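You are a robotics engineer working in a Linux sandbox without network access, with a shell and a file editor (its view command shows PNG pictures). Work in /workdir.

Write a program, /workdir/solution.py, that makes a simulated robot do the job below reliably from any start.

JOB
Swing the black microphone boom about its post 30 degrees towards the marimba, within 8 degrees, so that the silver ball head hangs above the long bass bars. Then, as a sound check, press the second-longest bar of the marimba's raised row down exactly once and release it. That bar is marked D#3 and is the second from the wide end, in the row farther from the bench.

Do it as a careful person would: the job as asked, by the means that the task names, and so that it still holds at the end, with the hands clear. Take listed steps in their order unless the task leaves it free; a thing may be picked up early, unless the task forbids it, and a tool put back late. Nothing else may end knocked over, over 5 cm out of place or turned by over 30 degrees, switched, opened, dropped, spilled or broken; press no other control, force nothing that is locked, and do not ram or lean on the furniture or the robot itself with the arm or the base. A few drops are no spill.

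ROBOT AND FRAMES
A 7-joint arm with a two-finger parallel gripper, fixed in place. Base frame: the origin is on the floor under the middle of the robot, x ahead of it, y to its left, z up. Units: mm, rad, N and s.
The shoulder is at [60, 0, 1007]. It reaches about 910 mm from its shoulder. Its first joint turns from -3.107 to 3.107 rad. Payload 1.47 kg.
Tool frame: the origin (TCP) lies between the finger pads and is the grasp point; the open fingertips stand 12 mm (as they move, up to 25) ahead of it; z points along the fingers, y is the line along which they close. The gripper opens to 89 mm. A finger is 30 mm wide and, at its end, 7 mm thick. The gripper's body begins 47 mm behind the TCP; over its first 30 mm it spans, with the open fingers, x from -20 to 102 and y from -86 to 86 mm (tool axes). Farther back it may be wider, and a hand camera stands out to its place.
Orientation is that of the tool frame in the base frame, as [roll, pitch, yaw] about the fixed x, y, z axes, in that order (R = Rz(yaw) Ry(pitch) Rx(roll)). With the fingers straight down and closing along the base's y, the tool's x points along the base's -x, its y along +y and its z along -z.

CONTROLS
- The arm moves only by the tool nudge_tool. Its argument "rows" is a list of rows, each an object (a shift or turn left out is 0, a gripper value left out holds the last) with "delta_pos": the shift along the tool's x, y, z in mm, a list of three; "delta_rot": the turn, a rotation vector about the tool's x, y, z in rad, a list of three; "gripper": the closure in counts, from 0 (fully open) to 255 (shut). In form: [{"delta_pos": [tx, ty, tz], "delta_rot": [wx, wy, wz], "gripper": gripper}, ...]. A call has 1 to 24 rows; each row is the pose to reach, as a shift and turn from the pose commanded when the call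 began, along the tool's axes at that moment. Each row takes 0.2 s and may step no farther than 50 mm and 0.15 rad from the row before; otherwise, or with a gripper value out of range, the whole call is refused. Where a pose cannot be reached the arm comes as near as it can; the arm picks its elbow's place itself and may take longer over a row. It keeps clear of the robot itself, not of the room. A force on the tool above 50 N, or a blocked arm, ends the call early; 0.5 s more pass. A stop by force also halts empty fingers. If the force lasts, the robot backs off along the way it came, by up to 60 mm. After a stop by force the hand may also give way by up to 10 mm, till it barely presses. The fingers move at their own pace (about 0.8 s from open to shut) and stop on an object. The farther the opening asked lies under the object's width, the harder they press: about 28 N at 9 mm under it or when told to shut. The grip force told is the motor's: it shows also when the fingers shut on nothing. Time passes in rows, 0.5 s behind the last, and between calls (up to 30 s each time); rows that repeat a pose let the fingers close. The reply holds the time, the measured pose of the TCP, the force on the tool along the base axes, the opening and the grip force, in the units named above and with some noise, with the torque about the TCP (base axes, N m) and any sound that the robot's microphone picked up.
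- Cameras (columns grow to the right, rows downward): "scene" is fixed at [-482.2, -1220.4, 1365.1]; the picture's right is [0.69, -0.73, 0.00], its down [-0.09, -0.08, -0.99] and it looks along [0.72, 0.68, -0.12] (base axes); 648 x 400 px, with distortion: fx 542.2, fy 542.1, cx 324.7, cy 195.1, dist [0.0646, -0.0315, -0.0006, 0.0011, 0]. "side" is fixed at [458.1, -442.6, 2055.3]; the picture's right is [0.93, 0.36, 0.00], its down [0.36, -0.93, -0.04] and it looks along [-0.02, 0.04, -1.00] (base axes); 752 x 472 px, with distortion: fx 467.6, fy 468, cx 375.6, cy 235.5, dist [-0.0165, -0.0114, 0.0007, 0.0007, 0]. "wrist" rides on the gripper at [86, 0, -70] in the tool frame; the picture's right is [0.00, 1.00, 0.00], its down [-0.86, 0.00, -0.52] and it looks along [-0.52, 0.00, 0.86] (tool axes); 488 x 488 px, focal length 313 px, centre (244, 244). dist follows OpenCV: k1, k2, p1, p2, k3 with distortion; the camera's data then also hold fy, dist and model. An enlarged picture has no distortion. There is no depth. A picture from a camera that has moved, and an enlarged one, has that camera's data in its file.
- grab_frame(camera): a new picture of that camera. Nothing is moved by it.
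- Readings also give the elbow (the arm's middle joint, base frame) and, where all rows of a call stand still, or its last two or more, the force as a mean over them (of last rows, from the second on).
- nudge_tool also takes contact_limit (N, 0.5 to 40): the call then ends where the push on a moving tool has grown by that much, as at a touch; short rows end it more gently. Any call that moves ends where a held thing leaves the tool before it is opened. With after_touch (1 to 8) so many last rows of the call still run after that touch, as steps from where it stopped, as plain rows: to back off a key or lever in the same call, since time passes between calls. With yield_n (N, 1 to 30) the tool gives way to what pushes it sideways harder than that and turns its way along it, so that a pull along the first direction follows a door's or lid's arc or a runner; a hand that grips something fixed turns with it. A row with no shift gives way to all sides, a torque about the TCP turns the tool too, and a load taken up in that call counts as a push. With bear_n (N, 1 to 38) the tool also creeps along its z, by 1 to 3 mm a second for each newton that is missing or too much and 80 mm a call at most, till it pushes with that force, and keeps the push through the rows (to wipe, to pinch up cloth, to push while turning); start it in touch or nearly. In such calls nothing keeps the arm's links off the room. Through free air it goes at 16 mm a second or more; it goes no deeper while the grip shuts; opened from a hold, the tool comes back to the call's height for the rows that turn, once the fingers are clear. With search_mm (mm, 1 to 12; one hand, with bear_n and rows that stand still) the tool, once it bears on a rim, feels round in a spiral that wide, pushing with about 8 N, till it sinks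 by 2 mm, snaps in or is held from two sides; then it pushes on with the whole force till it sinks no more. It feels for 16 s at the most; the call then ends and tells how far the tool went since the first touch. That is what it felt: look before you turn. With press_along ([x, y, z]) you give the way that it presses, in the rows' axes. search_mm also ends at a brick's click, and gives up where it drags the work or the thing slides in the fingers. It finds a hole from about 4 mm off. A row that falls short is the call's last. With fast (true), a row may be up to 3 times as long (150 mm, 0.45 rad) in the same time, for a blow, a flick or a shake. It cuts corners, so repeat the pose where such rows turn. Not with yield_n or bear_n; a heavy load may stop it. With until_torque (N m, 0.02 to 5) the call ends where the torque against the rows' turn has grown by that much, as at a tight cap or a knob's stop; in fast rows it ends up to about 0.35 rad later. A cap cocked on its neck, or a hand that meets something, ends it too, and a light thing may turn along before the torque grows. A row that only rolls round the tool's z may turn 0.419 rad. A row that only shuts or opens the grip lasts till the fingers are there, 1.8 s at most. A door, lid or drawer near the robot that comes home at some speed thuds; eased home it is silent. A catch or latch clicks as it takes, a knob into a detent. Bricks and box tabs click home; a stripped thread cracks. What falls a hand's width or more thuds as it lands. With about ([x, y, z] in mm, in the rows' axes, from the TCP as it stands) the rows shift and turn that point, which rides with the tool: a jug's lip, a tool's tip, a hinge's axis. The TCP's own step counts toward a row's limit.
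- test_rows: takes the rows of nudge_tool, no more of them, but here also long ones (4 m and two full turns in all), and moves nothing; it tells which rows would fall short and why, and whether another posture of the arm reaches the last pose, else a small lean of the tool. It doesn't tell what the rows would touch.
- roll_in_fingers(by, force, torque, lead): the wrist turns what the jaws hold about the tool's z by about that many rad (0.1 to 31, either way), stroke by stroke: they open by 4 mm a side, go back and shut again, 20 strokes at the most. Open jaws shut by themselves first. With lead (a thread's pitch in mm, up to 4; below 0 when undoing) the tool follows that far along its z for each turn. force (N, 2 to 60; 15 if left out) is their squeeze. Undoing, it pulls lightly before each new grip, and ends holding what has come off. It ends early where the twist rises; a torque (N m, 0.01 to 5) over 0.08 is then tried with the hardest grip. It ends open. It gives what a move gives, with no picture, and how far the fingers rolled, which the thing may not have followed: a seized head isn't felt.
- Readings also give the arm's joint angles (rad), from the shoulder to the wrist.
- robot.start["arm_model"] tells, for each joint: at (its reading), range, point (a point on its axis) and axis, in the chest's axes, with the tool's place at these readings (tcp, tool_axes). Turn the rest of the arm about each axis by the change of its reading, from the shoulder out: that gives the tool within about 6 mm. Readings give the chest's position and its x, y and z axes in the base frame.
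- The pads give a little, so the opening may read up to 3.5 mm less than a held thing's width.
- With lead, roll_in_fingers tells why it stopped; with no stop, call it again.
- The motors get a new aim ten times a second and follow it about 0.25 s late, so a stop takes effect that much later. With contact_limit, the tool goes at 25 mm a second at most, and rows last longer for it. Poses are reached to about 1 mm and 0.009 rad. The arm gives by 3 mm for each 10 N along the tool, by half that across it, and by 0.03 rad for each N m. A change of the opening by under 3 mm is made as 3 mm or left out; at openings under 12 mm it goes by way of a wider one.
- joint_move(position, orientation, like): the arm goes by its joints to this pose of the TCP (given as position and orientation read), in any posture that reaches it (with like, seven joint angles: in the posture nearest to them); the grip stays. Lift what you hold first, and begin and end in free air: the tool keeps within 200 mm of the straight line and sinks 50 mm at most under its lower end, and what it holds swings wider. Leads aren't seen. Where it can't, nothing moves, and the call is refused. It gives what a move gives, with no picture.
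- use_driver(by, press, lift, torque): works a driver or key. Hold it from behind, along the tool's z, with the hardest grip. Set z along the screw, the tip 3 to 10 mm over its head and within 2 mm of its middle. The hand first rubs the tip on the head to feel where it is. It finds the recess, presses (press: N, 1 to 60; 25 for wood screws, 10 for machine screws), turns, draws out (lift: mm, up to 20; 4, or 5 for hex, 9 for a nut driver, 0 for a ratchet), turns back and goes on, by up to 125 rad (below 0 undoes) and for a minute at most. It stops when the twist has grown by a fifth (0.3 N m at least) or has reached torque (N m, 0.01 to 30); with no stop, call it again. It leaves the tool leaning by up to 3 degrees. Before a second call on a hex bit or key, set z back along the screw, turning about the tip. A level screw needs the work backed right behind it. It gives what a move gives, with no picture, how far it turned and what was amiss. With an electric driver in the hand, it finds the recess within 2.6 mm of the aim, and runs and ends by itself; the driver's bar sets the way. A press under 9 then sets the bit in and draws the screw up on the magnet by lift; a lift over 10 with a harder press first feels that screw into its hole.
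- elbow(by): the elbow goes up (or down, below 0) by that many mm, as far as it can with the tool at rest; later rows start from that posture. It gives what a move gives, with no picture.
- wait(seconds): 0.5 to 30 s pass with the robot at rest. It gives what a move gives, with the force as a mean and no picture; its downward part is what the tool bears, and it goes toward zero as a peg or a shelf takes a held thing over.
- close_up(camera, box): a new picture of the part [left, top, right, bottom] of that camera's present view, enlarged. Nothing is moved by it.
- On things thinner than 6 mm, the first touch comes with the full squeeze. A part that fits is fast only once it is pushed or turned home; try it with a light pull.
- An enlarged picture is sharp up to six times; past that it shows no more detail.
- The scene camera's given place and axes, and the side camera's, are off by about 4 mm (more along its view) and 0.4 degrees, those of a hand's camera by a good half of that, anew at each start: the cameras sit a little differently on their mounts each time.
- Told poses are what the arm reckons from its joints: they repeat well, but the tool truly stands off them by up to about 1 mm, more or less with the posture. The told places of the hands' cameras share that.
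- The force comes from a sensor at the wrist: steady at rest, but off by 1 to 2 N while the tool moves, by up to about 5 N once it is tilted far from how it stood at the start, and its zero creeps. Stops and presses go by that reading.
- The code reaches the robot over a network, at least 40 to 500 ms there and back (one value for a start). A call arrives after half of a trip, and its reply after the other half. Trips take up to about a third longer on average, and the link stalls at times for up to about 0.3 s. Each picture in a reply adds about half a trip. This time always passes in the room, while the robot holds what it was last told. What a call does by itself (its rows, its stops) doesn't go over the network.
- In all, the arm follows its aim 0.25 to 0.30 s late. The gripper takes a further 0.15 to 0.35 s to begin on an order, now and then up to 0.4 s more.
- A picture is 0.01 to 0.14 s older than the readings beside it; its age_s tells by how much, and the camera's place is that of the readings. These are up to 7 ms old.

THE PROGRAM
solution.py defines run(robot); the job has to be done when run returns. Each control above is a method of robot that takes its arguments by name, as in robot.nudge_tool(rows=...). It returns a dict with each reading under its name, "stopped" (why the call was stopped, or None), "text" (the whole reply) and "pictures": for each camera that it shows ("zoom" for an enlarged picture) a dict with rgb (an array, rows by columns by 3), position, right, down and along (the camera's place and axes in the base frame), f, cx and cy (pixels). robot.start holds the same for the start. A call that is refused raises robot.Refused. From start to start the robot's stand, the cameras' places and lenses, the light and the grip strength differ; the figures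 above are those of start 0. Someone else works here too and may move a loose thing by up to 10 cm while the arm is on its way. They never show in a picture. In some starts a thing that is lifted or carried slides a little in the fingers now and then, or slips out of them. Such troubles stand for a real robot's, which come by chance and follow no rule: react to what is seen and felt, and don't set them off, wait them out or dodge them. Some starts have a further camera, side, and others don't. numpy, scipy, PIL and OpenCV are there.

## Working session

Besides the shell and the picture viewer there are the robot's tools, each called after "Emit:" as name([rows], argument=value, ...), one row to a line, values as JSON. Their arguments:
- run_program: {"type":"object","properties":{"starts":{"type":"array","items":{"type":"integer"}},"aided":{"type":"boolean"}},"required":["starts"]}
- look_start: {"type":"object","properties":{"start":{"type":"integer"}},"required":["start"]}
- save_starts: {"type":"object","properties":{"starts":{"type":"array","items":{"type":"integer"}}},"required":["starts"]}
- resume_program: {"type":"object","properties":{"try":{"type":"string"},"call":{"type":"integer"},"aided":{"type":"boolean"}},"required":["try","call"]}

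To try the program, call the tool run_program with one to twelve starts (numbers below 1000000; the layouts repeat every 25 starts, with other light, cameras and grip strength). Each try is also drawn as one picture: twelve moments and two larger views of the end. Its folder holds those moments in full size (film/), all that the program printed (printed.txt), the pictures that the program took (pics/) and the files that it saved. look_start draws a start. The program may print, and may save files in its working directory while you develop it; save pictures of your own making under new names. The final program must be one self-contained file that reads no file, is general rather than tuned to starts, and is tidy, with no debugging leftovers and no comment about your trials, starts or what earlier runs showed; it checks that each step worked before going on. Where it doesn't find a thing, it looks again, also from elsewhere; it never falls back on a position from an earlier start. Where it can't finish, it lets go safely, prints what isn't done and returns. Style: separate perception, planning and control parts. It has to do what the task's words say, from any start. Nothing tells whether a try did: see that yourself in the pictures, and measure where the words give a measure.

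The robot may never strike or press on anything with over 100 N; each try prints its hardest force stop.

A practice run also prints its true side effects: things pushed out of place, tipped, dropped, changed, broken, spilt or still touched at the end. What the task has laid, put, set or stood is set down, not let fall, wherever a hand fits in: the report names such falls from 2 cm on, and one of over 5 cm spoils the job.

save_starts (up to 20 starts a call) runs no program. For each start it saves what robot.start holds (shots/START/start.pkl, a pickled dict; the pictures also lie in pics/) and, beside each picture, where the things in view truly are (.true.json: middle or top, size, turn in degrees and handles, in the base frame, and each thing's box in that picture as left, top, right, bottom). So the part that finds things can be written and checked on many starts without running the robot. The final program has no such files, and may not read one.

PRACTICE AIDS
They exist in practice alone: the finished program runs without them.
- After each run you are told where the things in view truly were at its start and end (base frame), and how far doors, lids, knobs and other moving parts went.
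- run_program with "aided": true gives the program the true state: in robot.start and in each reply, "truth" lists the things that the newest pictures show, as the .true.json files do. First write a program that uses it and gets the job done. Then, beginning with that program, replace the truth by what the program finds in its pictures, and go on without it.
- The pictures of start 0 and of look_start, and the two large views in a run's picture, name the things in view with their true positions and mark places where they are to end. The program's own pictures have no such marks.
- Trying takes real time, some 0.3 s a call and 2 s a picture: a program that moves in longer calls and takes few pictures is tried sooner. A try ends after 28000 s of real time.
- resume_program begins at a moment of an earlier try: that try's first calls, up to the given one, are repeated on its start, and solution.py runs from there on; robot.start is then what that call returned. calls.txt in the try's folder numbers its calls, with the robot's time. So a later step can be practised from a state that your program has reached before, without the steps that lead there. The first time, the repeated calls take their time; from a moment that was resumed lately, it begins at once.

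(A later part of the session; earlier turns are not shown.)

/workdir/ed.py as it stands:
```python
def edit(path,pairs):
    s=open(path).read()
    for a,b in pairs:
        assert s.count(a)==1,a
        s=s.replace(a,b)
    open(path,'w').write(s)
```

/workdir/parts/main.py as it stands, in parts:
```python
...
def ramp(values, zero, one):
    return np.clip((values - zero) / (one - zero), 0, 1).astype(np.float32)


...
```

View /workdir/view/a.png

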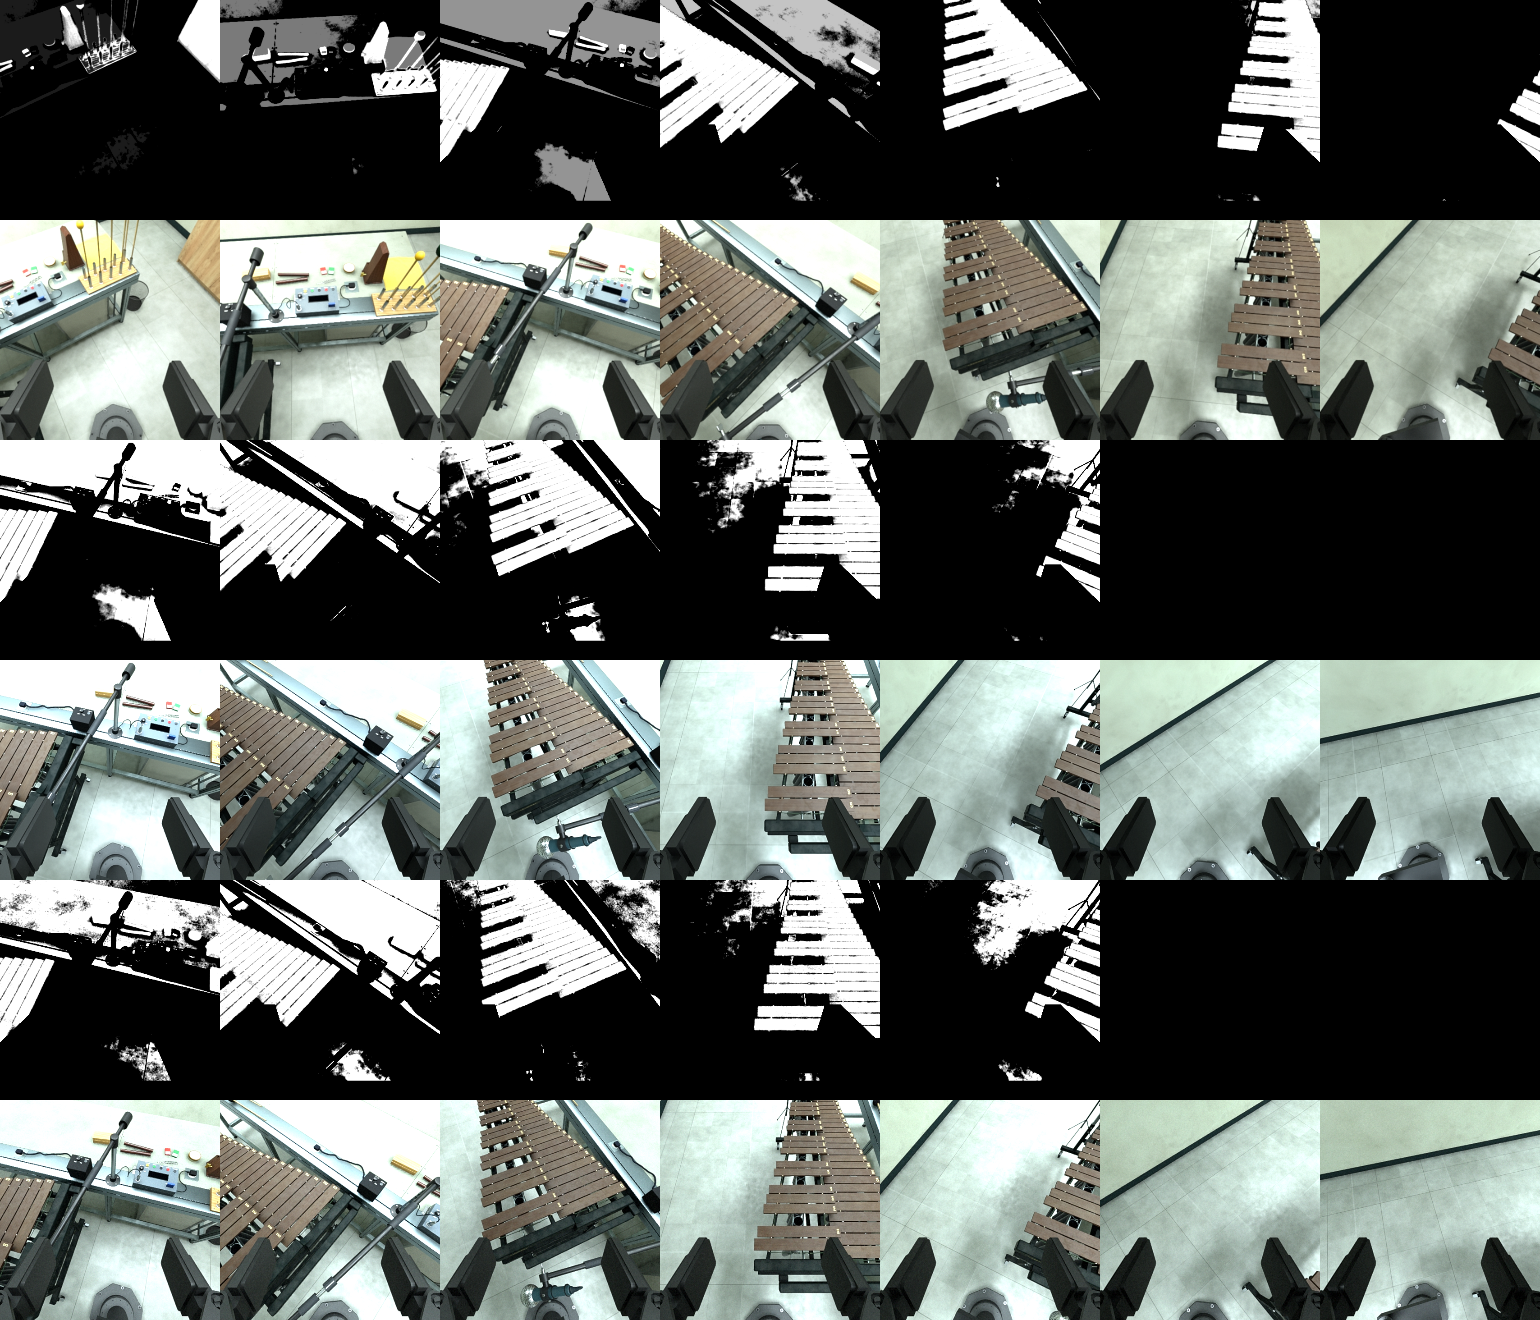

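```bash
cd /workdir; diff parts/main.py solution.py && echo same; wc parts/main.py; sed -n 1,330p parts/main.py
```

```text
same
  781  4033 34072 parts/main.py
"""Swing the microphone boom over the marimba, then press the bar D#3 once.

Perception fits the boom's shape and counts the marimba's bars in pictures from
the hand camera, planning turns these into hand poses, and control carries them
out and checks each step.  Lengths are mm, angles rad, forces N.
"""
from dataclasses import dataclass, replace

import cv2
import numpy as np
from scipy import ndimage, optimize
from scipy.spatial.transform import Rotation

UP = np.array([0.0, 0.0, 1.0])


class Unfinished(Exception):
    """A step did not work, so the job cannot go on."""


def level(angle):
    """The level unit vector(s) with this heading."""
    return np.stack([np.cos(angle), np.sin(angle), np.zeros_like(angle)], axis=-1)


def heading_of(vector):
    return np.arctan2(vector[..., 1], vector[..., 0])


def unit(vector):
    return vector / (np.linalg.norm(vector, axis=-1, keepdims=True) + 1e-9)


def ramp(values, zero, one):
    return np.clip((values - zero) / (one - zero), 0, 1).astype(np.float32)


def wrapped(angle):
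    return (angle + np.pi) % (2 * np.pi) - np.pi


# =============================================================================
# Perception: pictures
# =============================================================================

# The part of the hand camera's picture that the open hand leaves free, as
# (right, down) from the centre in focal lengths; the left half is its mirror.
FREE_OUTLINE = [(0.0, -1.0), (1.0, -1.0), (1.0, 0.58), (0.50, 0.10), (0.39, 0.10),
                (0.31, 0.36), (0.43, 0.64), (0.0, 0.64)]


def white_ratio(ratios, greens):
    """The ratio of red to green that light grey things have among these pixels."""
    if len(ratios) == 0:
        return 1.0
    light = ratios[greens >= np.median(greens)]
    return np.median(light[light < 1.12 * np.percentile(light, 20)])


class View:
    """One picture of the hand camera, with maps of its edges and of brown wood."""

    def __init__(self, picture):
        self.rgb = np.ascontiguousarray(picture["rgb"], dtype=np.uint8)
        self.position = np.array(picture["position"], float)
        self.axes = np.array([picture[name] for name in ("right", "down", "along")], float)
        self.focal = float(picture["f"])
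        self.centre = np.array([picture["cx"], picture["cy"]]) - 0.5
        self.free = self._free_mask()
        self.sharp_edges = self._edge_map()
        self.soft_edges = 1.5 * cv2.GaussianBlur(self.sharp_edges, (0, 0), 1.5)
        self.wood, self.dark, self.neutral = self._colour_maps()

    def _free_mask(self):
        half = np.array(FREE_OUTLINE)
        outline = np.vstack([half, half[::-1] * [-1, 1]]) * self.focal + self.centre
        mask = np.zeros(self.rgb.shape[:2], np.float32)
        cv2.fillPoly(mask, [np.round(outline).astype(np.int32)], 1.0)
        return mask

    def _edge_map(self):
        """Cosine and sine of twice each edge's normal angle, whatever its contrast."""
        tone = cv2.GaussianBlur(np.sqrt(self.rgb.astype(np.float32) + 10), (0, 0), 0.8)
        gx, gy = (cv2.Sobel(tone, cv2.CV_32F, *order, scale=1 / 8) for order in ((1, 0), (0, 1)))
        xx, yy, xy = (cv2.GaussianBlur((a * b).mean(axis=2), (0, 0), 0.6)
                      for a, b in ((gx, gx), (gy, gy), (gx, gy)))
        strongest = cv2.dilate(xx + yy, np.ones((5, 5), np.uint8))
        return np.dstack([xx - yy, 2 * xy]) / (strongest + 0.02)[..., None]

    def _colour_maps(self):
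        """Maps from 0 to 1 of brown wood, of dark things, and of grey without a green tinge."""
        free = self.free > 0
        red, green, _ = cv2.split(cv2.GaussianBlur(self.rgb.astype(np.float32), (0, 0), 0.7))
        ratio = cv2.GaussianBlur((red + 5) / (green + 5), (0, 0), 1.2)
        unclipped = free & (np.maximum(red, green) < 240)
        white = white_ratio(ratio[unclipped], green[unclipped])
        excess = red - white * green
        brown = free & (ratio > 1.2 * white) & (red > 40)
        wood = ramp(excess / np.median(excess[brown]), 0.3, 0.8) if brown.sum() > 500 else np.zeros_like(red)
        lightness = cv2.GaussianBlur(green, (0, 0), 1.3) / np.percentile(green[free], 85)
        dark = ramp(lightness, 0.9, 0.65) * ramp(ratio / white, 1.25, 1.15)
        return wood, dark, ramp(ratio / white, 0.90, 0.97)

    def sample(self, image, points):
        """The image's values at points of the room, and which of them are in sight."""
        local = (points - self.position) @ self.axes.T
        depth = local[..., 2:]
        pixels = np.where(depth > 1, self.focal * local[..., :2] / np.maximum(depth, 1) + self.centre, -9)
        pixels = pixels.astype(np.float32).reshape(-1, points.shape[-2], 2)
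        values = cv2.remap(image, pixels, None, cv2.INTER_LINEAR)
        seen = cv2.remap(self.free, pixels, None, cv2.INTER_LINEAR) > 0.99
        return values.reshape(points.shape[:-1] + image.shape[2:]), seen.reshape(points.shape[:-1])

    def straight_edges(self, shortest=30, most=350):
        """The rays through both ends of each of the longest straight edges."""
        grey = cv2.cvtColor(self.rgb, cv2.COLOR_RGB2GRAY)
        found = cv2.createLineSegmentDetector().detect(grey)[0]
        if found is None:
            return np.zeros((0, 2, 3))
        ends = found.reshape(-1, 2, 2)
        column, row = np.clip(ends.mean(axis=1).astype(int), 0, np.array(grey.shape[::-1]) - 1).T
        lengths = np.linalg.norm(ends[:, 0] - ends[:, 1], axis=1) * self.free[row, column]
        ends = ends[np.argsort(-lengths)[:min(most, (lengths > shortest).sum())]]
        return np.dstack([(ends - self.centre) / self.focal, np.ones(ends.shape[:2])]) @ self.axes


# =============================================================================
# Perception: the boom
# =============================================================================

# The boom's shape as cylinders (from, to, radius), measured from the hinge:
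# along the boom, and upward along the post.
TUBE_RADIUS = 8.7
BOOM_SHAPE = [(-155, -95, 20.0),            # counterweight
              (-80, -25, TUBE_RADIUS),
              (25, 130, TUBE_RADIUS),
              (130, 250, 12.3),             # sleeve
              (250, 483, TUBE_RADIUS),      # bare tube, where the hand grips
              (483, 517, 12.5),             # clutch
              (517, 545, 6.5),
              (545, 600, 10.5),             # extension
              (600, 700, 7.3)]
POST_SHAPE = [(-190, -40, 12.0), (-35, 12, 17.0)]
HEAD_REACH = 810                # from the hinge to the far side of the ball head
BOOM_HEIGHTS = np.arange(960, 1280, 8.0)
LIGHT_PENALTY = 0.4             # against a slice of the boom that shows light, not black
CHANCE_EDGE = 0.15              # edge evidence that any clutter gives


@dataclass(frozen=True)
class Boom:
    hinge: np.ndarray
    heading: float

    def point(self, reach):
        return self.hinge + reach * level(self.heading)

    def turn_to(self, heading):
        return wrapped(heading - self.heading)


def stations(shape, step):
    """Evenly spaced places along a row of cylinders, and the radius at each."""
    return np.array([(at, radius) for start, end, radius in shape
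                     for at in np.arange(start + step / 2, end, step)]).T


def outline_support(views, centres, axes, radii, soft):
    """For rows of cylinder slices: how many look dark grey between two edges, and how many are in sight."""
    support = count = 0.0
    for view in views:
        side = unit(np.cross(axes, centres - view.position))
        nx, ny = np.moveaxis(unit(side @ view.axes[:2].T), -1, 0)
        outlined, in_sight = 1.0, True
        for sign in (-1, 1):
            edge, seen = view.sample(view.soft_edges if soft else view.sharp_edges,
                                     centres + sign * radii[:, None] * side)
            aligned = edge[..., 0] * (nx * nx - ny * ny) + edge[..., 1] * 2 * nx * ny
            outlined = outlined * np.sqrt(np.maximum(aligned, 0.03))
            in_sight = in_sight & seen
        dark, neutral = view.sample(view.dark, centres)[0], view.sample(view.neutral, centres)[0]
        evidence = outlined * dark * neutral - CHANCE_EDGE - LIGHT_PENALTY * (1 - dark)
        support = support + (evidence * in_sight).sum(axis=-1)
        count = count + in_sight.sum(axis=-1)
    return support, count


def boom_support(views, hinges, headings, step=5.0, soft=False):
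    """The mm of outline that support each pose of boom and post, and the mm in sight."""
    hinges, axes = np.atleast_2d(hinges)[:, None], level(np.atleast_1d(headings))[:, None]
    total = np.zeros((2, len(axes)))
    for shape, axis in ((BOOM_SHAPE, axes), (POST_SHAPE, UP)):
        at, radii = stations(shape, step)
        total += outline_support(views, hinges + at[:, None] * axis, axis, radii, soft)
    return step * total


def tube_candidates(views, most=30):
    """Level tubes (a point and a heading) that have one straight edge and show in the other views."""
    candidates = []
    along = np.linspace(0, 1, 8)[:, None]
    for view in views:
        rays = view.straight_edges()
        rays = rays[(rays[..., 2] < -0.2).all(axis=1)]
        if len(rays) == 0:
            continue
        drop = np.repeat(BOOM_HEIGHTS, 2) - view.position[2]
        ends = view.position + rays[:, None] / rays[:, None, :, 2:] * drop[:, None, None]
        axes = unit(ends[:, :, 1:] - ends[:, :, :1])
        side = unit(np.cross(rays[:, 0], rays[:, 1]))[:, None, None]
        offset = np.tile([-TUBE_RADIUS, TUBE_RADIUS], len(BOOM_HEIGHTS))[:, None, None]
        centres = ends[:, :, :1] * (1 - along) + ends[:, :, 1:] * along + offset * side
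        support, _ = outline_support(views, centres, axes, np.full(len(along), TUBE_RADIUS), soft=True)
        candidates += [(support[i, k], centres[i, k].mean(axis=0), heading_of(axes[i, k, 0]))
                       for i, k in enumerate(support.argmax(axis=1))]
    candidates.sort(key=lambda candidate: -candidate[0])
    return [candidate[1:] for candidate in candidates[:most]]


def refine_boom(views, boom, soft):
    """The best-supported pose near this one, with its support."""
    lever = 400.0
    frame = np.array([3 * level(boom.heading), level(boom.heading + np.pi / 2), UP])

    def moved(x):
        return Boom(boom.hinge + x[:3] @ frame, boom.heading + (x[3] - x[1]) / lever)

    def cost(x):
        pose = moved(x)
        return -boom_support(views, pose.hinge, pose.heading, 10.0 if soft else 4.0, soft)[0, 0]

    simplex = np.vstack([np.zeros(4), (5.0 if soft else 2.0) * np.eye(4)])
    fit = optimize.minimize(cost, np.zeros(4), method="Nelder-Mead",
                            options={"initial_simplex": simplex, "xatol": 0.3, "fatol": 3.0, "maxfev": 200})
    return moved(fit.x), -fit.fun


def slide_boom(views, point, heading):
    """The best place for the boom's shape on the line through this point, with its support."""
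    reach = np.tile(np.arange(-100, 700, 12.0), 2)
    headings = heading + np.repeat([0, np.pi], len(reach) // 2)
    hinges = point - reach[:, None] * level(headings)
    support = boom_support(views, hinges, headings, step=15.0, soft=True)[0]
    best = support.argmax()
    return Boom(hinges[best], headings[best]), support[best]


def best_first(fits):
    return [boom for boom, _ in sorted(fits, key=lambda fit: -fit[1])]


def lift_boom(views, boom):
    """The best pose at any height along the clearest line of sight; edges alone may leave the height open."""
    eye = max(views, key=lambda view: boom_support([view], boom.hinge, boom.heading, soft=True)[0, 0]).position
    sight = boom.point(300) - eye
    return best_first(slide_boom(views, eye + sight * (height - eye[2]) / sight[2], boom.heading)
                      for height in BOOM_HEIGHTS)[0]


def find_boom(views):
    """The boom, or None unless several views agree on it."""
    rough = best_first(slide_boom(views, *tube) for tube in tube_candidates(views))
    if not rough:
        return None
    boom = best_first(refine_boom(views, boom, soft=True) for boom in rough[:8])[0]
    boom = lift_boom(views, boom)
    for soft in (True, False):
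        boom, _ = refine_boom(views, boom, soft)
    each = np.array([boom_support([view], boom.hinge, boom.heading)[:, 0] for view in views])
    support, in_sight = each.sum(axis=0)
    return boom if (each[:, 0] > 100).sum() >= 2 and support > 0.2 * in_sight else None


def track_boom(view, boom):
    """The boom at its present heading about the known hinge, or None if it doesn't show."""
    headings = boom.heading + np.radians(np.arange(-45, 45, 0.15))
    support, in_sight = boom_support([view], boom.hinge, headings, soft=True)
    best = support.argmax()
    if support[best] < max(60, 0.12 * in_sight[best]):
        return None
    return replace(boom, heading=headings[best])


# =============================================================================
# Perception: the marimba
# =============================================================================

BAR_HEIGHTS = np.arange(660, 1020, 15.0)
CELL = 2.0                      # of the maps in which bars are counted


@dataclass(frozen=True)
class Bar:
    end: np.ndarray             # middle of the top's edge at the free end
    inward: np.ndarray          # along the bar, towards the lower row
    treble: np.ndarray          # across the bar, towards the narrow end
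    length: float
    pitch: float                # from bar to bar

    def point(self, distance):
        return self.end + distance * self.inward


def grid(origin, first, second, columns, rows):
    return origin + columns[None, :, None] * first + rows[:, None, None] * second


def wood_samples(views, points):
    wood, seen = (np.array(part) for part in zip(*(view.sample(view.wood, points) for view in views)))
    return wood * seen, seen


def wood_plan(views, points):
    """The mean of what the views show of wood at these points; NaN where none sees them."""
    wood, seen = wood_samples(views, points)
    return np.where(seen.any(axis=0), wood.sum(axis=0) / np.maximum(seen.sum(axis=0), 1), np.nan)


def wood_height(views, points, heights):
    """The height at which the views agree best on the wood's outline."""
    def agreement(height):
        wood, seen = wood_samples(views, points * [1, 1, 0] + height * UP)
        squares = (wood ** 2).sum(axis=0)
        return (wood.sum(axis=0) ** 2 - squares).sum() / (((seen.sum(axis=0) - 1) * squares).sum() + 1)
    return max(heights, key=agreement)


def find_keyboard(views):
    """The middle of the largest patch of wood and the direction across its bars, or None."""
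    span = np.arange(-1300, 1300, 12.0)
```

```bash
cd /workdir; sed -n 330,790p parts/main.py; cat stress/stress.py; cat ed.py
```

```text
    span = np.arange(-1300, 1300, 12.0)
    points = grid(np.zeros(3), level(0.0), level(np.pi / 2), span, span)
    points = points + wood_height(views, points, BAR_HEIGHTS) * UP
    patches, count = ndimage.label(ndimage.binary_closing(wood_plan(views, points) > 0.4, iterations=2))
    if count == 0:
        return None
    middle = points[patches == 1 + np.bincount(patches.ravel())[1:].argmax()].mean(axis=0)
    span = np.arange(-400, 400, CELL)
    points = grid(middle, level(0.0), level(np.pi / 2), span, span)
    gy, gx = np.gradient(ndimage.gaussian_filter(wood_plan(views, points), 1.5))
    rough = np.angle(np.nansum((gx + 1j * gy) ** 2)) / 2

    def stripiness(angle):
        plan = wood_plan(views, grid(middle, level(angle), level(angle + np.pi / 2), span, span[::4]))
        return (np.nansum(np.diff(plan, axis=1), axis=0) ** 2).sum()
    return middle, level(max(rough + np.radians(np.arange(-5, 5.1, 0.5)), key=stripiness))


def wood_runs(profile, bridge=16.0):
    """(start, end) in cells of each stretch of wood; the slits between neighbouring bars are bridged."""
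    wood = ndimage.binary_closing(profile > 0.5, np.ones(int(bridge / CELL) | 1))
    runs = np.flatnonzero(np.diff(np.r_[0, wood, 0])).reshape(-1, 2)
    return runs[(runs[:, 1] - runs[:, 0]) * CELL > 25]


def bass_groups(profile):
    """The first two runs, if after a clear stretch they are a group of two bars, a gap, and one of three."""
    runs = wood_runs(profile)
    if len(runs) < 2:
        return None
    (a, b), (c, d) = runs[:2]
    pair = b - a
    clear_before = a > pair and not np.isnan(profile[a - pair:d + 4]).any()
    fits = 80 < pair * CELL < 170 and 0.3 < (c - b) / pair < 0.75 and 1.25 < (d - c) / pair < 1.7
    return runs[:2].ravel() if clear_before and fits else None


def count_bars(views, middle, treble):
    """The raised row's second bar, counting in this direction, or None if the groups don't fit."""
    span = np.arange(-1000, 1000, CELL)
    along = np.cross(UP, treble)
    plan = wood_plan(views, grid(middle, treble, along, span, span))
    groups = {row: bass_groups(plan[row - 5:row + 5].mean(axis=0)) for row in range(5, len(span) - 5, 5)}
    groups = {row: edges for row, edges in groups.items() if edges is not None}
    if len(groups) < 8:
        return None
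    edges = np.median(list(groups.values()), axis=0)
    row = int(np.median([row for row, found in groups.items() if np.abs(found - edges).max() < 6] or [0]))
    pitch = (edges[1] - edges[0]) / 2
    column, gap_column = int(edges[1] - pitch / 2), int(edges[1:3].mean())

    def lengthwise(at):
        return wood_runs(plan[:, at - 8:at + 8].mean(axis=1), bridge=60.0)
    bar = next((run for run in lengthwise(column) if run[0] < row < run[1]), None)
    lower_row = max(lengthwise(gap_column), key=np.ptp, default=None)
    if bar is None or lower_row is None:
        return None
    # Through the gap beside the bar, wood shows only where the lower row begins.
    sign = 1 if lower_row[0] > row else -1
    end, root = (bar[0], lower_row[0]) if sign > 0 else (bar[1], lower_row[1])
    if not 200 < sign * (root - end) * CELL < 600:
        return None
    place = middle + (span[0] + (column - 0.5) * CELL) * treble + (span[0] + (end - 0.5) * CELL) * along
    return Bar(place, sign * along, treble, abs(root - end) * CELL, pitch * CELL)


def find_bar(views):
    """D#3, the second bar of the raised row from the wide end, or None."""
    keyboard = find_keyboard(views)
    if keyboard is None:
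        return None
    middle, across = keyboard
    found = [bar for bar in (count_bars(views, middle, sign * across) for sign in (1, -1)) if bar]
    if len(found) != 1:
        return None
    bar = found[0]
    raised = grid(bar.end, bar.treble, bar.inward,
                  np.arange(-bar.pitch, 7 * bar.pitch, CELL), np.arange(-50, 0.7 * bar.length, CELL))
    height = wood_height(views, raised, middle[2] + np.arange(-30, 60, 2.0))
    return count_bars(views, np.r_[middle[:2], height], bar.treble)


def recentre_bar(view, bar, distance):
    """The bar, corrected sideways by a close picture of the place to press, or None if it isn't there."""
    span = np.arange(-4 * bar.pitch, 3 * bar.pitch, CELL)
    plan = wood_plan([view], grid(bar.point(distance), bar.treble, bar.inward, span, np.arange(-15, 15, CELL)))
    for start, end in wood_runs(plan.mean(axis=0)):
        pair = (end - start) * CELL
        shift = span[0] + (end - 0.5) * CELL - pair / 4
        if abs(pair / (2 * bar.pitch) - 1) < 0.15 and abs(shift) < 0.5 * bar.pitch:
            return replace(bar, end=bar.end + shift * bar.treble)
    return None


# =============================================================================
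# Planning
# =============================================================================

SHOULDER = np.array([60.0, 0.0, 1007.0])
SWING = np.radians(30)

# Rounds of pictures, as (bearing in degrees, distance from the shoulder, height, tilt in degrees).
SURVEYS = [
    [(bearing, (400, 520)[i % 2], 1440, 52) for i, bearing in enumerate(range(-75, 76, 25))],
    [(bearing, (580, 440)[i % 2], 1420, 44) for i, bearing in enumerate(range(-88, 89, 22))],
    [(bearing, (360, 480)[i % 2], 1500, 60) for i, bearing in enumerate(range(-88, 89, 22))],
]

GRIP_REACHES = (370, 330, 410, 350)     # from the hinge, one for each attempt
GRIP_TILT = np.radians(48)
STAND_OFF = 120.0

PRESS_DISTANCES = (100, 80, 60)         # from the bar's free end
PRESS_TILT = np.radians(30)
HAND_CLEARANCE = 160.0                  # from the boom, seen from above
CLOSE_LOOK = 390.0                      # the camera's height over the bar

# In tool axes: the hand camera, and the lowest edge of the shut and tilted fingers.
CAMERA = np.array([86.0, 0.0, -70.0])
FINGER_EDGE = np.array([-15.0, 0.0, 25.0])


@dataclass(frozen=True)
class Pose:
    position: np.ndarray
    rotation: Rotation

    @property
    def forward(self):
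        return self.rotation.apply([0.0, 0.0, 1.0])

    def shifted(self, offset):
        return Pose(self.position + offset, self.rotation)

    def turned(self, centre, angle):
        """This pose carried round the upright axis through the centre."""
        turn = Rotation.from_rotvec(angle * UP)
        return Pose(centre + turn.apply(self.position - centre), turn * self.rotation)

    def way_to(self, other):
        """The shift and the rotation vector that lead to the other pose, in tool axes."""
        back = self.rotation.inv()
        return back.apply(other.position - self.position), (back * other.rotation).as_rotvec()


def bearing_of(point):
    return heading_of(point - SHOULDER)


def outward(direction, point):
    """This direction or its opposite, whichever leads away from the robot at the point."""
    return direction if direction @ (point - SHOULDER) > 0 else -direction


def tilted(heading, tilt):
    """Fingers down and tilted towards the heading, with the camera on top."""
    return Rotation.from_euler("ZYX", [heading, -tilt, np.pi])


def lookout(bearing, distance=480, height=1440, tilt=np.radians(52)):
    """A pose high above the work, looking outward and down."""
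    return Pose(SHOULDER * [1, 1, 0] + distance * level(bearing) + height * UP, tilted(bearing, tilt))


def unfolded(hand):
    """The hand raised and tilted outward, where it has room to roll beside the forearm."""
    away = level(bearing_of(hand.position))
    tilt = Rotation.from_rotvec(np.radians(35) * np.cross(away, UP))
    return Pose(hand.position + 110 * away + 80 * UP, tilt * hand.rotation)


def survey_poses(survey, hand):
    """The round's lookouts, beginning on the hand's side."""
    poses = [lookout(np.radians(bearing), distance, height, np.radians(tilt))
             for bearing, distance, height, tilt in survey]
    return poses if bearing_of(hand.position) < 0 else poses[::-1]


def transit_poses(start, goal, sweep=np.radians(45)):
    """The way to the goal in short arcs over the work."""
    first, last = bearing_of(start.position), bearing_of(goal.position)
    bearings = np.linspace(first, last, int(abs(last - first) / sweep) + 2)
    return [lookout(bearing) for bearing in bearings[1:-1]] + [goal]


def straight_poses(start, goal, step):
    """Evenly spaced poses from just after the start to the goal."""
    shift, turn = start.way_to(goal)
    count = 1 + int(max(np.linalg.norm(shift) / step, np.linalg.norm(turn) / 0.08))
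    return [Pose(start.position + part * (goal.position - start.position),
                 start.rotation * Rotation.from_rotvec(part * turn))
            for part in np.arange(1, count + 1) / count]


def goal_heading(boom, bar):
    """The boom's heading once it is swung towards the bass bars."""
    side = boom.turn_to(heading_of(bar.point(bar.length / 2) - boom.hinge))
    return boom.heading + np.copysign(SWING, side)


def plan_swing(boom, goal, reach):
    """Poses above the bare tube and before it, and the arc from gripping it to the goal heading."""
    along = level(boom.heading)
    forward = outward(np.cross(along, UP), boom.hinge) * np.sin(GRIP_TILT) - UP * np.cos(GRIP_TILT)
    grip = Pose(boom.point(reach), Rotation.from_matrix(np.c_[-along, np.cross(along, forward), forward]))
    before = grip.shifted(-STAND_OFF * forward)
    arc = [grip.turned(boom.hinge, angle) for angle in np.linspace(0, boom.turn_to(goal), 21)]
    return before.shifted(STAND_OFF * UP), before, arc


def press_distance(bar, boom):
    """How far from the bar's free end to press, so that the hand stays clear of the boom."""
    for distance in PRESS_DISTANCES:
        point = bar.point(distance)
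        nearest = boom.point(np.clip((point - boom.hinge) @ level(boom.heading), 0, HEAD_REACH))
        if np.linalg.norm((point - nearest)[:2]) > HAND_CLEARANCE:
            return distance
    raise Unfinished("the boom leaves the hand no room above the bar")


def plan_press(bar, distance):
    """The pose with the camera right above the place to press, and the one with the shut fingers on it."""
    point = bar.point(distance)
    rotation = tilted(heading_of(outward(bar.treble, point)), PRESS_TILT)
    return (Pose(point + CLOSE_LOOK * UP - rotation.apply(CAMERA), rotation),
            Pose(point - rotation.apply(FINGER_EDGE), rotation))


# =============================================================================
# Control: the arm
# =============================================================================

OPEN, SHUT = 0, 255
MOST_ROWS = 24
TRANSIT_POSTURE = [-0.3, 0.0, 1.35, 0.0, 1.2, 0.0]      # joints 2 to 7, with the elbow up
CLEAR_HEIGHT = 1330.0           # the hand is well above boom and microphone
TOUCH_LIMIT = 8.0


class Arm:
    """The robot's controls and its latest readings.  Moves tell whether the hand arrived."""

    def __init__(self, robot):
        self.robot = robot
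        self._read(robot.start)

    def _read(self, reply):
        self.pose = Pose(np.array(reply["position"], float), Rotation.from_euler("xyz", reply["orientation"]))
        self.force = np.array(reply["contact_force"], float)
        self.width = reply["width"]
        self.stopped = bool(reply.get("stopped"))

    def _rows(self, poses, **more):
        return [{"delta_pos": shift.tolist(), "delta_rot": turn.tolist(), **more}
                for shift, turn in map(self.pose.way_to, poses)]

    def _is_at(self, pose):
        shift, turn = self.pose.way_to(pose)
        return not self.stopped and np.linalg.norm(shift) < 10 and np.linalg.norm(turn) < 0.06

    def look(self):
        return View(self.robot.grab_frame(camera="wrist")["pictures"]["wrist"])

    def can_follow(self, poses):
        return "fall short" not in self.robot.test_rows(rows=self._rows(poses))["text"]

    def follow(self, poses, **limits):
        for first in range(0, len(poses), MOST_ROWS):
            part = poses[first:first + MOST_ROWS]
            self._read(self.robot.nudge_tool(rows=self._rows(part), **limits))
            if not self._is_at(part[-1]):
                return False
        return True

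    def move(self, goal, step=30.0, **limits):
        return self.follow(straight_poses(self.pose, goal, step), **limits)

    def feel_way(self, goal):
        """Move slowly, and stop at a touch."""
        return self.move(goal, step=8.0, contact_limit=TOUCH_LIMIT)

    def shift(self, offset):
        return self.move(self.pose.shifted(offset))

    def transit(self, goal):
        """Go through free air, by the joints or else in straight lines."""
        for pose in transit_poses(self.pose, goal):
            try:
                self._read(self.robot.joint_move(position=pose.position.tolist(),
                                                 orientation=pose.rotation.as_euler("xyz").tolist(),
                                                 like=[float(bearing_of(pose.position)), *TRANSIT_POSTURE]))
            except self.robot.Refused:
                self.move(pose)
            if self.stopped:
                raise Unfinished("the arm was stopped on its way")
        return self._is_at(goal)

    def set_gripper(self, closure):
        self._read(self.robot.nudge_tool(rows=self._rows([self.pose], gripper=closure)))

    def withdraw(self):
        """Open the hand, back away along the fingers and rise clear of everything."""
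        self.set_gripper(OPEN)
        if self.pose.position[2] < CLEAR_HEIGHT:
            self.shift(-STAND_OFF * self.pose.forward)
            self.shift(max(0.0, CLEAR_HEIGHT - self.pose.position[2]) * UP)


# =============================================================================
# Control: the job
# =============================================================================

SWING_AIM = np.radians(3)       # a larger error is corrected
SWING_TOLERANCE = np.radians(7)
SWING_FORCE_LIMIT = 25.0
TUBE_WIDTHS = (12.0, 22.0)      # openings that show the tube between the fingers

PRESS_ATTEMPTS = 3
FEEL_RANGE = 55.0               # the bar is felt for this far above and below where it was seen
FEEL_STEP = 5.0
FELT_FORCE = 2.0
PRESS_STEP = 3.0
MOST_STEPS = 45
PRESS_FORCE_LIMIT = 32.0
LEAST_TRAVEL = 2.0              # a bar that sinks less was not pressed

FINDERS = {"boom": find_boom, "bar": find_bar}


def search(arm, *names):
    """The named things, from a round of pictures; while one is missing, more are taken from elsewhere."""
    views, found = [], dict.fromkeys(names)
    for survey in SURVEYS:
        views += [arm.look() for pose in survey_poses(survey, arm.pose) if arm.transit(pose)]
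        if views:
            found = {name: thing or FINDERS[name](views) for name, thing in found.items()}
        if all(found.values()):
            return found
    raise Unfinished("could not find the " + " or the ".join(name for name in names if not found[name]))


def check_boom(arm, boom):
    """Look where the boom stands now."""
    seen = arm.transit(lookout(bearing_of(boom.point(GRIP_REACHES[0])))) and track_boom(arm.look(), boom)
    return seen or search(arm, "boom")["boom"]


def grip_and_turn(arm, boom, goal, reach):
    """Take the boom by its tube, lead it towards the goal heading and let go.  False if it wasn't gripped."""
    above, before, arc = plan_swing(boom, goal, reach)
    if not (arm.transit(above) and arm.can_follow([before, *arc])):
        return False
    seen = track_boom(arm.look(), boom)
    if seen is None or abs(seen.turn_to(boom.heading)) > np.radians(1.5):
        return False
    gripped = False
    if arm.move(before) and arm.feel_way(arc[0]):
        arm.set_gripper(SHUT)
        gripped = TUBE_WIDTHS[0] < arm.width < TUBE_WIDTHS[1]
    if gripped:
        arm.follow(arc[1:], contact_limit=SWING_FORCE_LIMIT)
    arm.withdraw()
    return gripped


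def swing_boom(arm, boom, goal):
    """Turn the boom till it is seen to stand at the goal heading."""
    for reach in GRIP_REACHES:
        if abs(boom.turn_to(goal)) < SWING_AIM:
            break
        if grip_and_turn(arm, boom, goal, reach):
            boom = check_boom(arm, replace(boom, heading=goal))
        else:
            boom = search(arm, "boom")["boom"]
    if abs(boom.turn_to(goal)) > SWING_TOLERANCE:
        raise Unfinished(f"the boom stands {np.degrees(abs(boom.turn_to(goal))):.0f} degrees off its goal")
    return boom


def at_stop(touches):
    """Whether the last few newtons of these (force, height) readings brought the hand no lower."""
    force, height = touches[-1]
    lighter = [earlier for push, earlier in touches if push < force - 6.0]
    return bool(lighter) and lighter[-1] - height < 0.5


def push_down(arm, lowest):
    """Step down, never back, to the bar's stop.  Tells how far it sank; None if nothing was met."""
    unloaded, touches = arm.force[2], []
    for _ in range(MOST_STEPS):
        arm.shift(-(PRESS_STEP if touches else FEEL_STEP) * UP)
        force, height = arm.force[2] - unloaded, arm.pose.position[2]
        touches = [*touches, (force, height)] if force > FELT_FORCE else []
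        if arm.stopped or force > PRESS_FORCE_LIMIT or (at_stop(touches) if touches else height < lowest):
            break
    return touches[0][1] - touches[-1][1] if touches else None


def stroke(arm, bar, distance):
    """Come down on the bar, press and release it.  Tells how far it sank; None if it wasn't touched."""
    hover, _ = plan_press(bar, distance)
    if not (arm.transit(lookout(bearing_of(hover.position), 520)) and arm.move(hover)):
        return None
    bar = recentre_bar(arm.look(), bar, distance)
    if bar is None:
        return None
    _, touch = plan_press(bar, distance)
    high, ready, deepest = (touch.shifted(height * UP) for height in (2 * FEEL_RANGE, FEEL_RANGE, -FEEL_RANGE))
    if not (arm.can_follow([high, deepest]) and arm.move(high)):
        return None
    arm.set_gripper(SHUT)
    if not arm.feel_way(ready):
        raise Unfinished("the fingers met something above the bar")
    travel = push_down(arm, deepest.position[2])
    arm.shift(3 * FEEL_RANGE * UP)
    if arm.pose.position[2] < ready.position[2]:
        raise Unfinished("the hand did not come off the bar")
    return travel


def press_bar(arm, bar, boom):
    """Press the bar once.  Only a stroke that did not touch it is tried again."""
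    for attempt in range(PRESS_ATTEMPTS):
        if attempt > 0:
            bar = search(arm, "bar")["bar"]
        travel = stroke(arm, bar, press_distance(bar, boom))
        arm.withdraw()
        if travel is not None:
            if travel < LEAST_TRAVEL:
                raise Unfinished("the bar did not give way")
            return
    raise Unfinished("the fingers did not reach the bar")


def run(robot):
    arm = Arm(robot)
    to_do = ["swing the boom", "press D#3", "check that the boom has stayed"]
    try:
        arm.set_gripper(OPEN)
        arm.move(unfolded(arm.pose))
        boom, bar = search(arm, "boom", "bar").values()
        first, goal = boom.heading, goal_heading(boom, bar)
        boom = swing_boom(arm, boom, goal)
        to_do.pop(0)
        press_bar(arm, bar, boom)
        to_do.pop(0)
        boom = swing_boom(arm, check_boom(arm, boom), goal)
        swung = np.degrees(abs(boom.turn_to(first)))
        print(f"Done: the boom is swung by {swung:.1f} degrees and D#3 was pressed once.")
    except (Unfinished, robot.Refused) as problem:
        print(f"Not done: {', '.join(to_do)} ({problem}).")
        arm.withdraw()
from evalp import *
def degrade(p,kind,rng):
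    x=(p['rgb']/255.)**2.2
    if kind=='dark': x=x*0.5
    if kind=='bright': x=x*1.7
    if kind=='glare': x=x*2.4
    if kind=='warm': x=x*[1.25,1,0.8]
    if kind=='cool': x=x*[0.8,1,1.25]
    y=255*np.clip(x,0,1)**(1/2.2)
    if kind=='blur': y=cv2.GaussianBlur(y,(0,0),0.9)
    if kind=='grain': y=y+rng.normal(0,5,y.shape)
    return dict(p,rgb=np.clip(y,0,255).astype(np.uint8))
import os; KINDS=os.environ['KINDS'].split()
def job(a):
    run,kind=a; rng=np.random.default_rng(0)
    V=[View(degrade(p,kind,rng)) for p in wrist(run)]; S=V[1:8]
    b=find_boom(S); bar=find_bar(S); out=f'{run[-9:]} {kind:6s} {boom_err(b,run,S)} | {bar_err(bar,run)[:20]}'
    if b and bar:
        for i,turn in ((8,0),(9,30)):
            t=track_boom(V[i],replace(b,heading=b.heading-np.radians(turn)))
            out+=' | %.1f'%np.degrees(b.turn_to(t.heading)) if t else ' | NONE'
        out+=' | '+bar_err(recentre_bar(V[10],bar,100),run)[:6]
    return out
if __name__=='__main__':
    with Pool(2) as p:
        for o in p.imap(job,[(r,k) for r in sys.argv[1:] for k in KINDS]): print(o)
def edit(path,pairs):
    s=open(path).read()
    for a,b in pairs:
        assert s.count(a)==1,a
        s=s.replace(a,b)
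    open(path,'w').write(s)
```

```bash
cd /workdir; python - <<'E'
from ed import edit
edit('parts/main.py',[
("""        excess = red - white * green
        brown = free & (ratio > 1.2 * white) & (red > 40)
""","""        excess = (red - white * green) * ramp(green, 230, 200)
        brown = unclipped & (ratio > 1.2 * white) & (red > 40)
""")])
E
cp parts/main.py stress/solution.py; cd stress; time KINDS="none bright glare" OMP_NUM_THREADS=1 python stress.py ../runs/013_start10{00,01,02,04,07,08,10} ../runs/010_start{103,226,237} ../runs/009_start306
```

```text
start1000 none   [-5.3 -1.1 -3.2] -0.12deg sup 575 r 0.39 n>100 2 | [ 4.2  3.3 -5. ] L37 | -0.0 | -30.0 | [-0.3 
start1000 bright [-5.1 -0.9 -3. ] -0.13deg sup 585 r 0.39 n>100 2 | [ 3.8  3.4 -6. ] L38 | -0.0 | -30.0 | [-0.7 
start1000 glare  [-5.4 -1.3 -3.9] -0.09deg sup 548 r 0.37 n>100 2 | [ 3.8  3.1 -5. ] L37 | -0.2 | -30.0 | [-0.7 
start1001 none   [-0.8  2.  -2.1] -0.01deg sup 539 r 0.28 n>100 3 | [-3.7 -0.7 -6. ] L38 | -0.2 | -30.0 | [-2.7 
start1001 bright [-1.   2.1 -2.2] -0.05deg sup 600 r 0.32 n>100 3 | [-3.6 -0.9 -6. ] L38 | -0.2 | -30.0 | [-2.6 
start1001 glare  [-1.3  2.  -2.3] -0.03deg sup 618 r 0.33 n>100 3 | [  0.5   0.2 -10. ]  | -0.2 | -29.9 | [ -2.5
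start1002 none   [ 0.1 -1.9 -0.9] -0.03deg sup 518 r 0.41 n>100 2 | [1.  7.3 1. ] L378 p | -0.0 | -30.2 | [0.5 7
start1002 bright [-0.1 -1.9 -0.9] -0.04deg sup 505 r 0.40 n>100 2 | [ 0.4  6.5 -1. ] L37 | -0.0 | -30.2 | [-0.1 
start1002 glare  [ 0.7 -1.8 -2.5] -0.01deg sup 452 r 0.36 n>100 2 | [0.8 5.8 1. ] L376 p | -0.2 | -30.3 | [0.3 5
start1004 none   [4.9 2.9 4.7] 0.08deg sup 620 r 0.34 n>100 3 | [-3.   0.8  2. ] L37 | 0.4 | -30.2 | [-3.5 
start1004 bright [5.  2.9 4.7] 0.09deg sup 625 r 0.34 n>100 3 | [-3.1  0.7  2. ] L37 | 0.4 | -30.2 | [-3.6 
start1004 glare  [5.  2.7 4.3] 0.10deg sup 548 r 0.30 n>100 3 | [-2.8  1.8  1. ] L37 | 0.4 | -30.2 | [-3.8 
start1007 none   [ 9.1  3.7 10.8] -0.25deg sup 554 r 0.30 n>100 3 | [-9.7  6.1 11. ] L37 | 0.4 | -30.3 | [-5.2 
start1007 bright [10.3  4.2 11.2] -0.33deg sup 515 r 0.28 n>100 3 | [-9.9  6.2 11. ] L37 | 0.4 | -30.3 | [-3.9 
start1007 glare  NONE | [-8.2  6.1 10. ] L37
start1008 none   [-1.6  1.1  2.1] -0.10deg sup 457 r 0.30 n>100 2 | [-3.1  2.1  2. ] L38 | 0.1 | -30.3 | [-1.6 
start1008 bright [-0.2  1.7  2.7] -0.17deg sup 506 r 0.33 n>100 2 | [-4.3  3.1  4. ] L38 | 0.1 | -30.3 | [-2.3 
start1008 glare  [-1.8  1.1  1.3] -0.09deg sup 491 r 0.32 n>100 2 | [-3.   3.1  2. ] L38 | -0.0 | -30.2 | [-1.5 
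start1010 none   [5.7 6.6 4.1] -0.38deg sup 622 r 0.34 n>100 3 | [-6.3  1.6  4. ] L37 | 0.1 | -29.9 | [-4.8 
start1010 bright [5.  6.3 3.7] -0.39deg sup 493 r 0.26 n>100 3 | [-6.9  1.7  3. ] L37 | 0.1 | -29.7 | [-4.9 
start1010 glare  NONE | [-8.1  1.9  4. ] L37
_start103 none   [ 3.9  0.6 -0.1] 0.06deg sup 498 r 0.34 n>100 2 | [-5.9  6.7  2. ] L38 | -0.2 | -29.9 | [-4.4 
_start103 bright [ 3.8  0.4 -0.5] 0.08deg sup 511 r 0.34 n>100 2 | [-6.2  5.8  1. ] L38 | -0.2 | -29.9 | [-4.7 
_start103 glare  [ 4.1  0.6 -0. ] 0.06deg sup 511 r 0.34 n>100 2 | [-6.6  6.1  1. ] L38 | -0.2 | -29.9 | [-4.6 
_start226 none   [-8.9 -2.6 -9.1] -0.09deg sup 692 r 0.36 n>100 3 | [  9.6  -0.8 -23. ]  | -0.3 | -30.2 | [  2.1
_start226 bright [-8.9 -2.6 -9.1] -0.08deg sup 691 r 0.36 n>100 3 | [ 10.7  -1.4 -23. ]  | -0.5 | -30.2 | [  2.7
_start226 glare  [-9.  -3.  -9.6] -0.06deg sup 635 r 0.33 n>100 3 | [  8.9  -1.1 -23. ]  | -0.5 | -30.2 | [  2.9
_start237 none   [ 0.9  3.3 -6.9] -0.03deg sup 667 r 0.37 n>100 3 | [-4.4  3.  -6. ] L37 | -0.5 | -29.4 | [-5.4 
_start237 bright [ 1.   3.4 -7. ] -0.04deg sup 673 r 0.37 n>100 3 | [-4.5  3.  -6. ] L37 | -0.6 | -29.4 | [-5.  
_start237 glare  [ 1.   3.5 -6.9] -0.06deg sup 671 r 0.37 n>100 3 | [-4.6  1.9 -6. ] L37 | -0.6 | -29.4 | [-5.1 
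_start306 none   [-6.5 -1.3 -4.8] -0.14deg sup 627 r 0.34 n>100 2 | [ 4.3  1.4 -6. ] L38 | -0.0 | -30.0 | [-0.2 
_start306 bright [-6.3 -1.2 -4.6] -0.15deg sup 633 r 0.34 n>100 2 | [ 3.6  3.2 -6. ] L38 | -0.0 | -30.0 | [ 0.6 
_start306 glare  [-6.8 -1.5 -5.8] -0.12deg sup 604 r 0.33 n>100 2 | [ 3.6  1.5 -5. ] L38 | -0.2 | -30.0 | [ 0.6 
real	1m55.568s
user	3m37.578s
sys	0m6.062s
```

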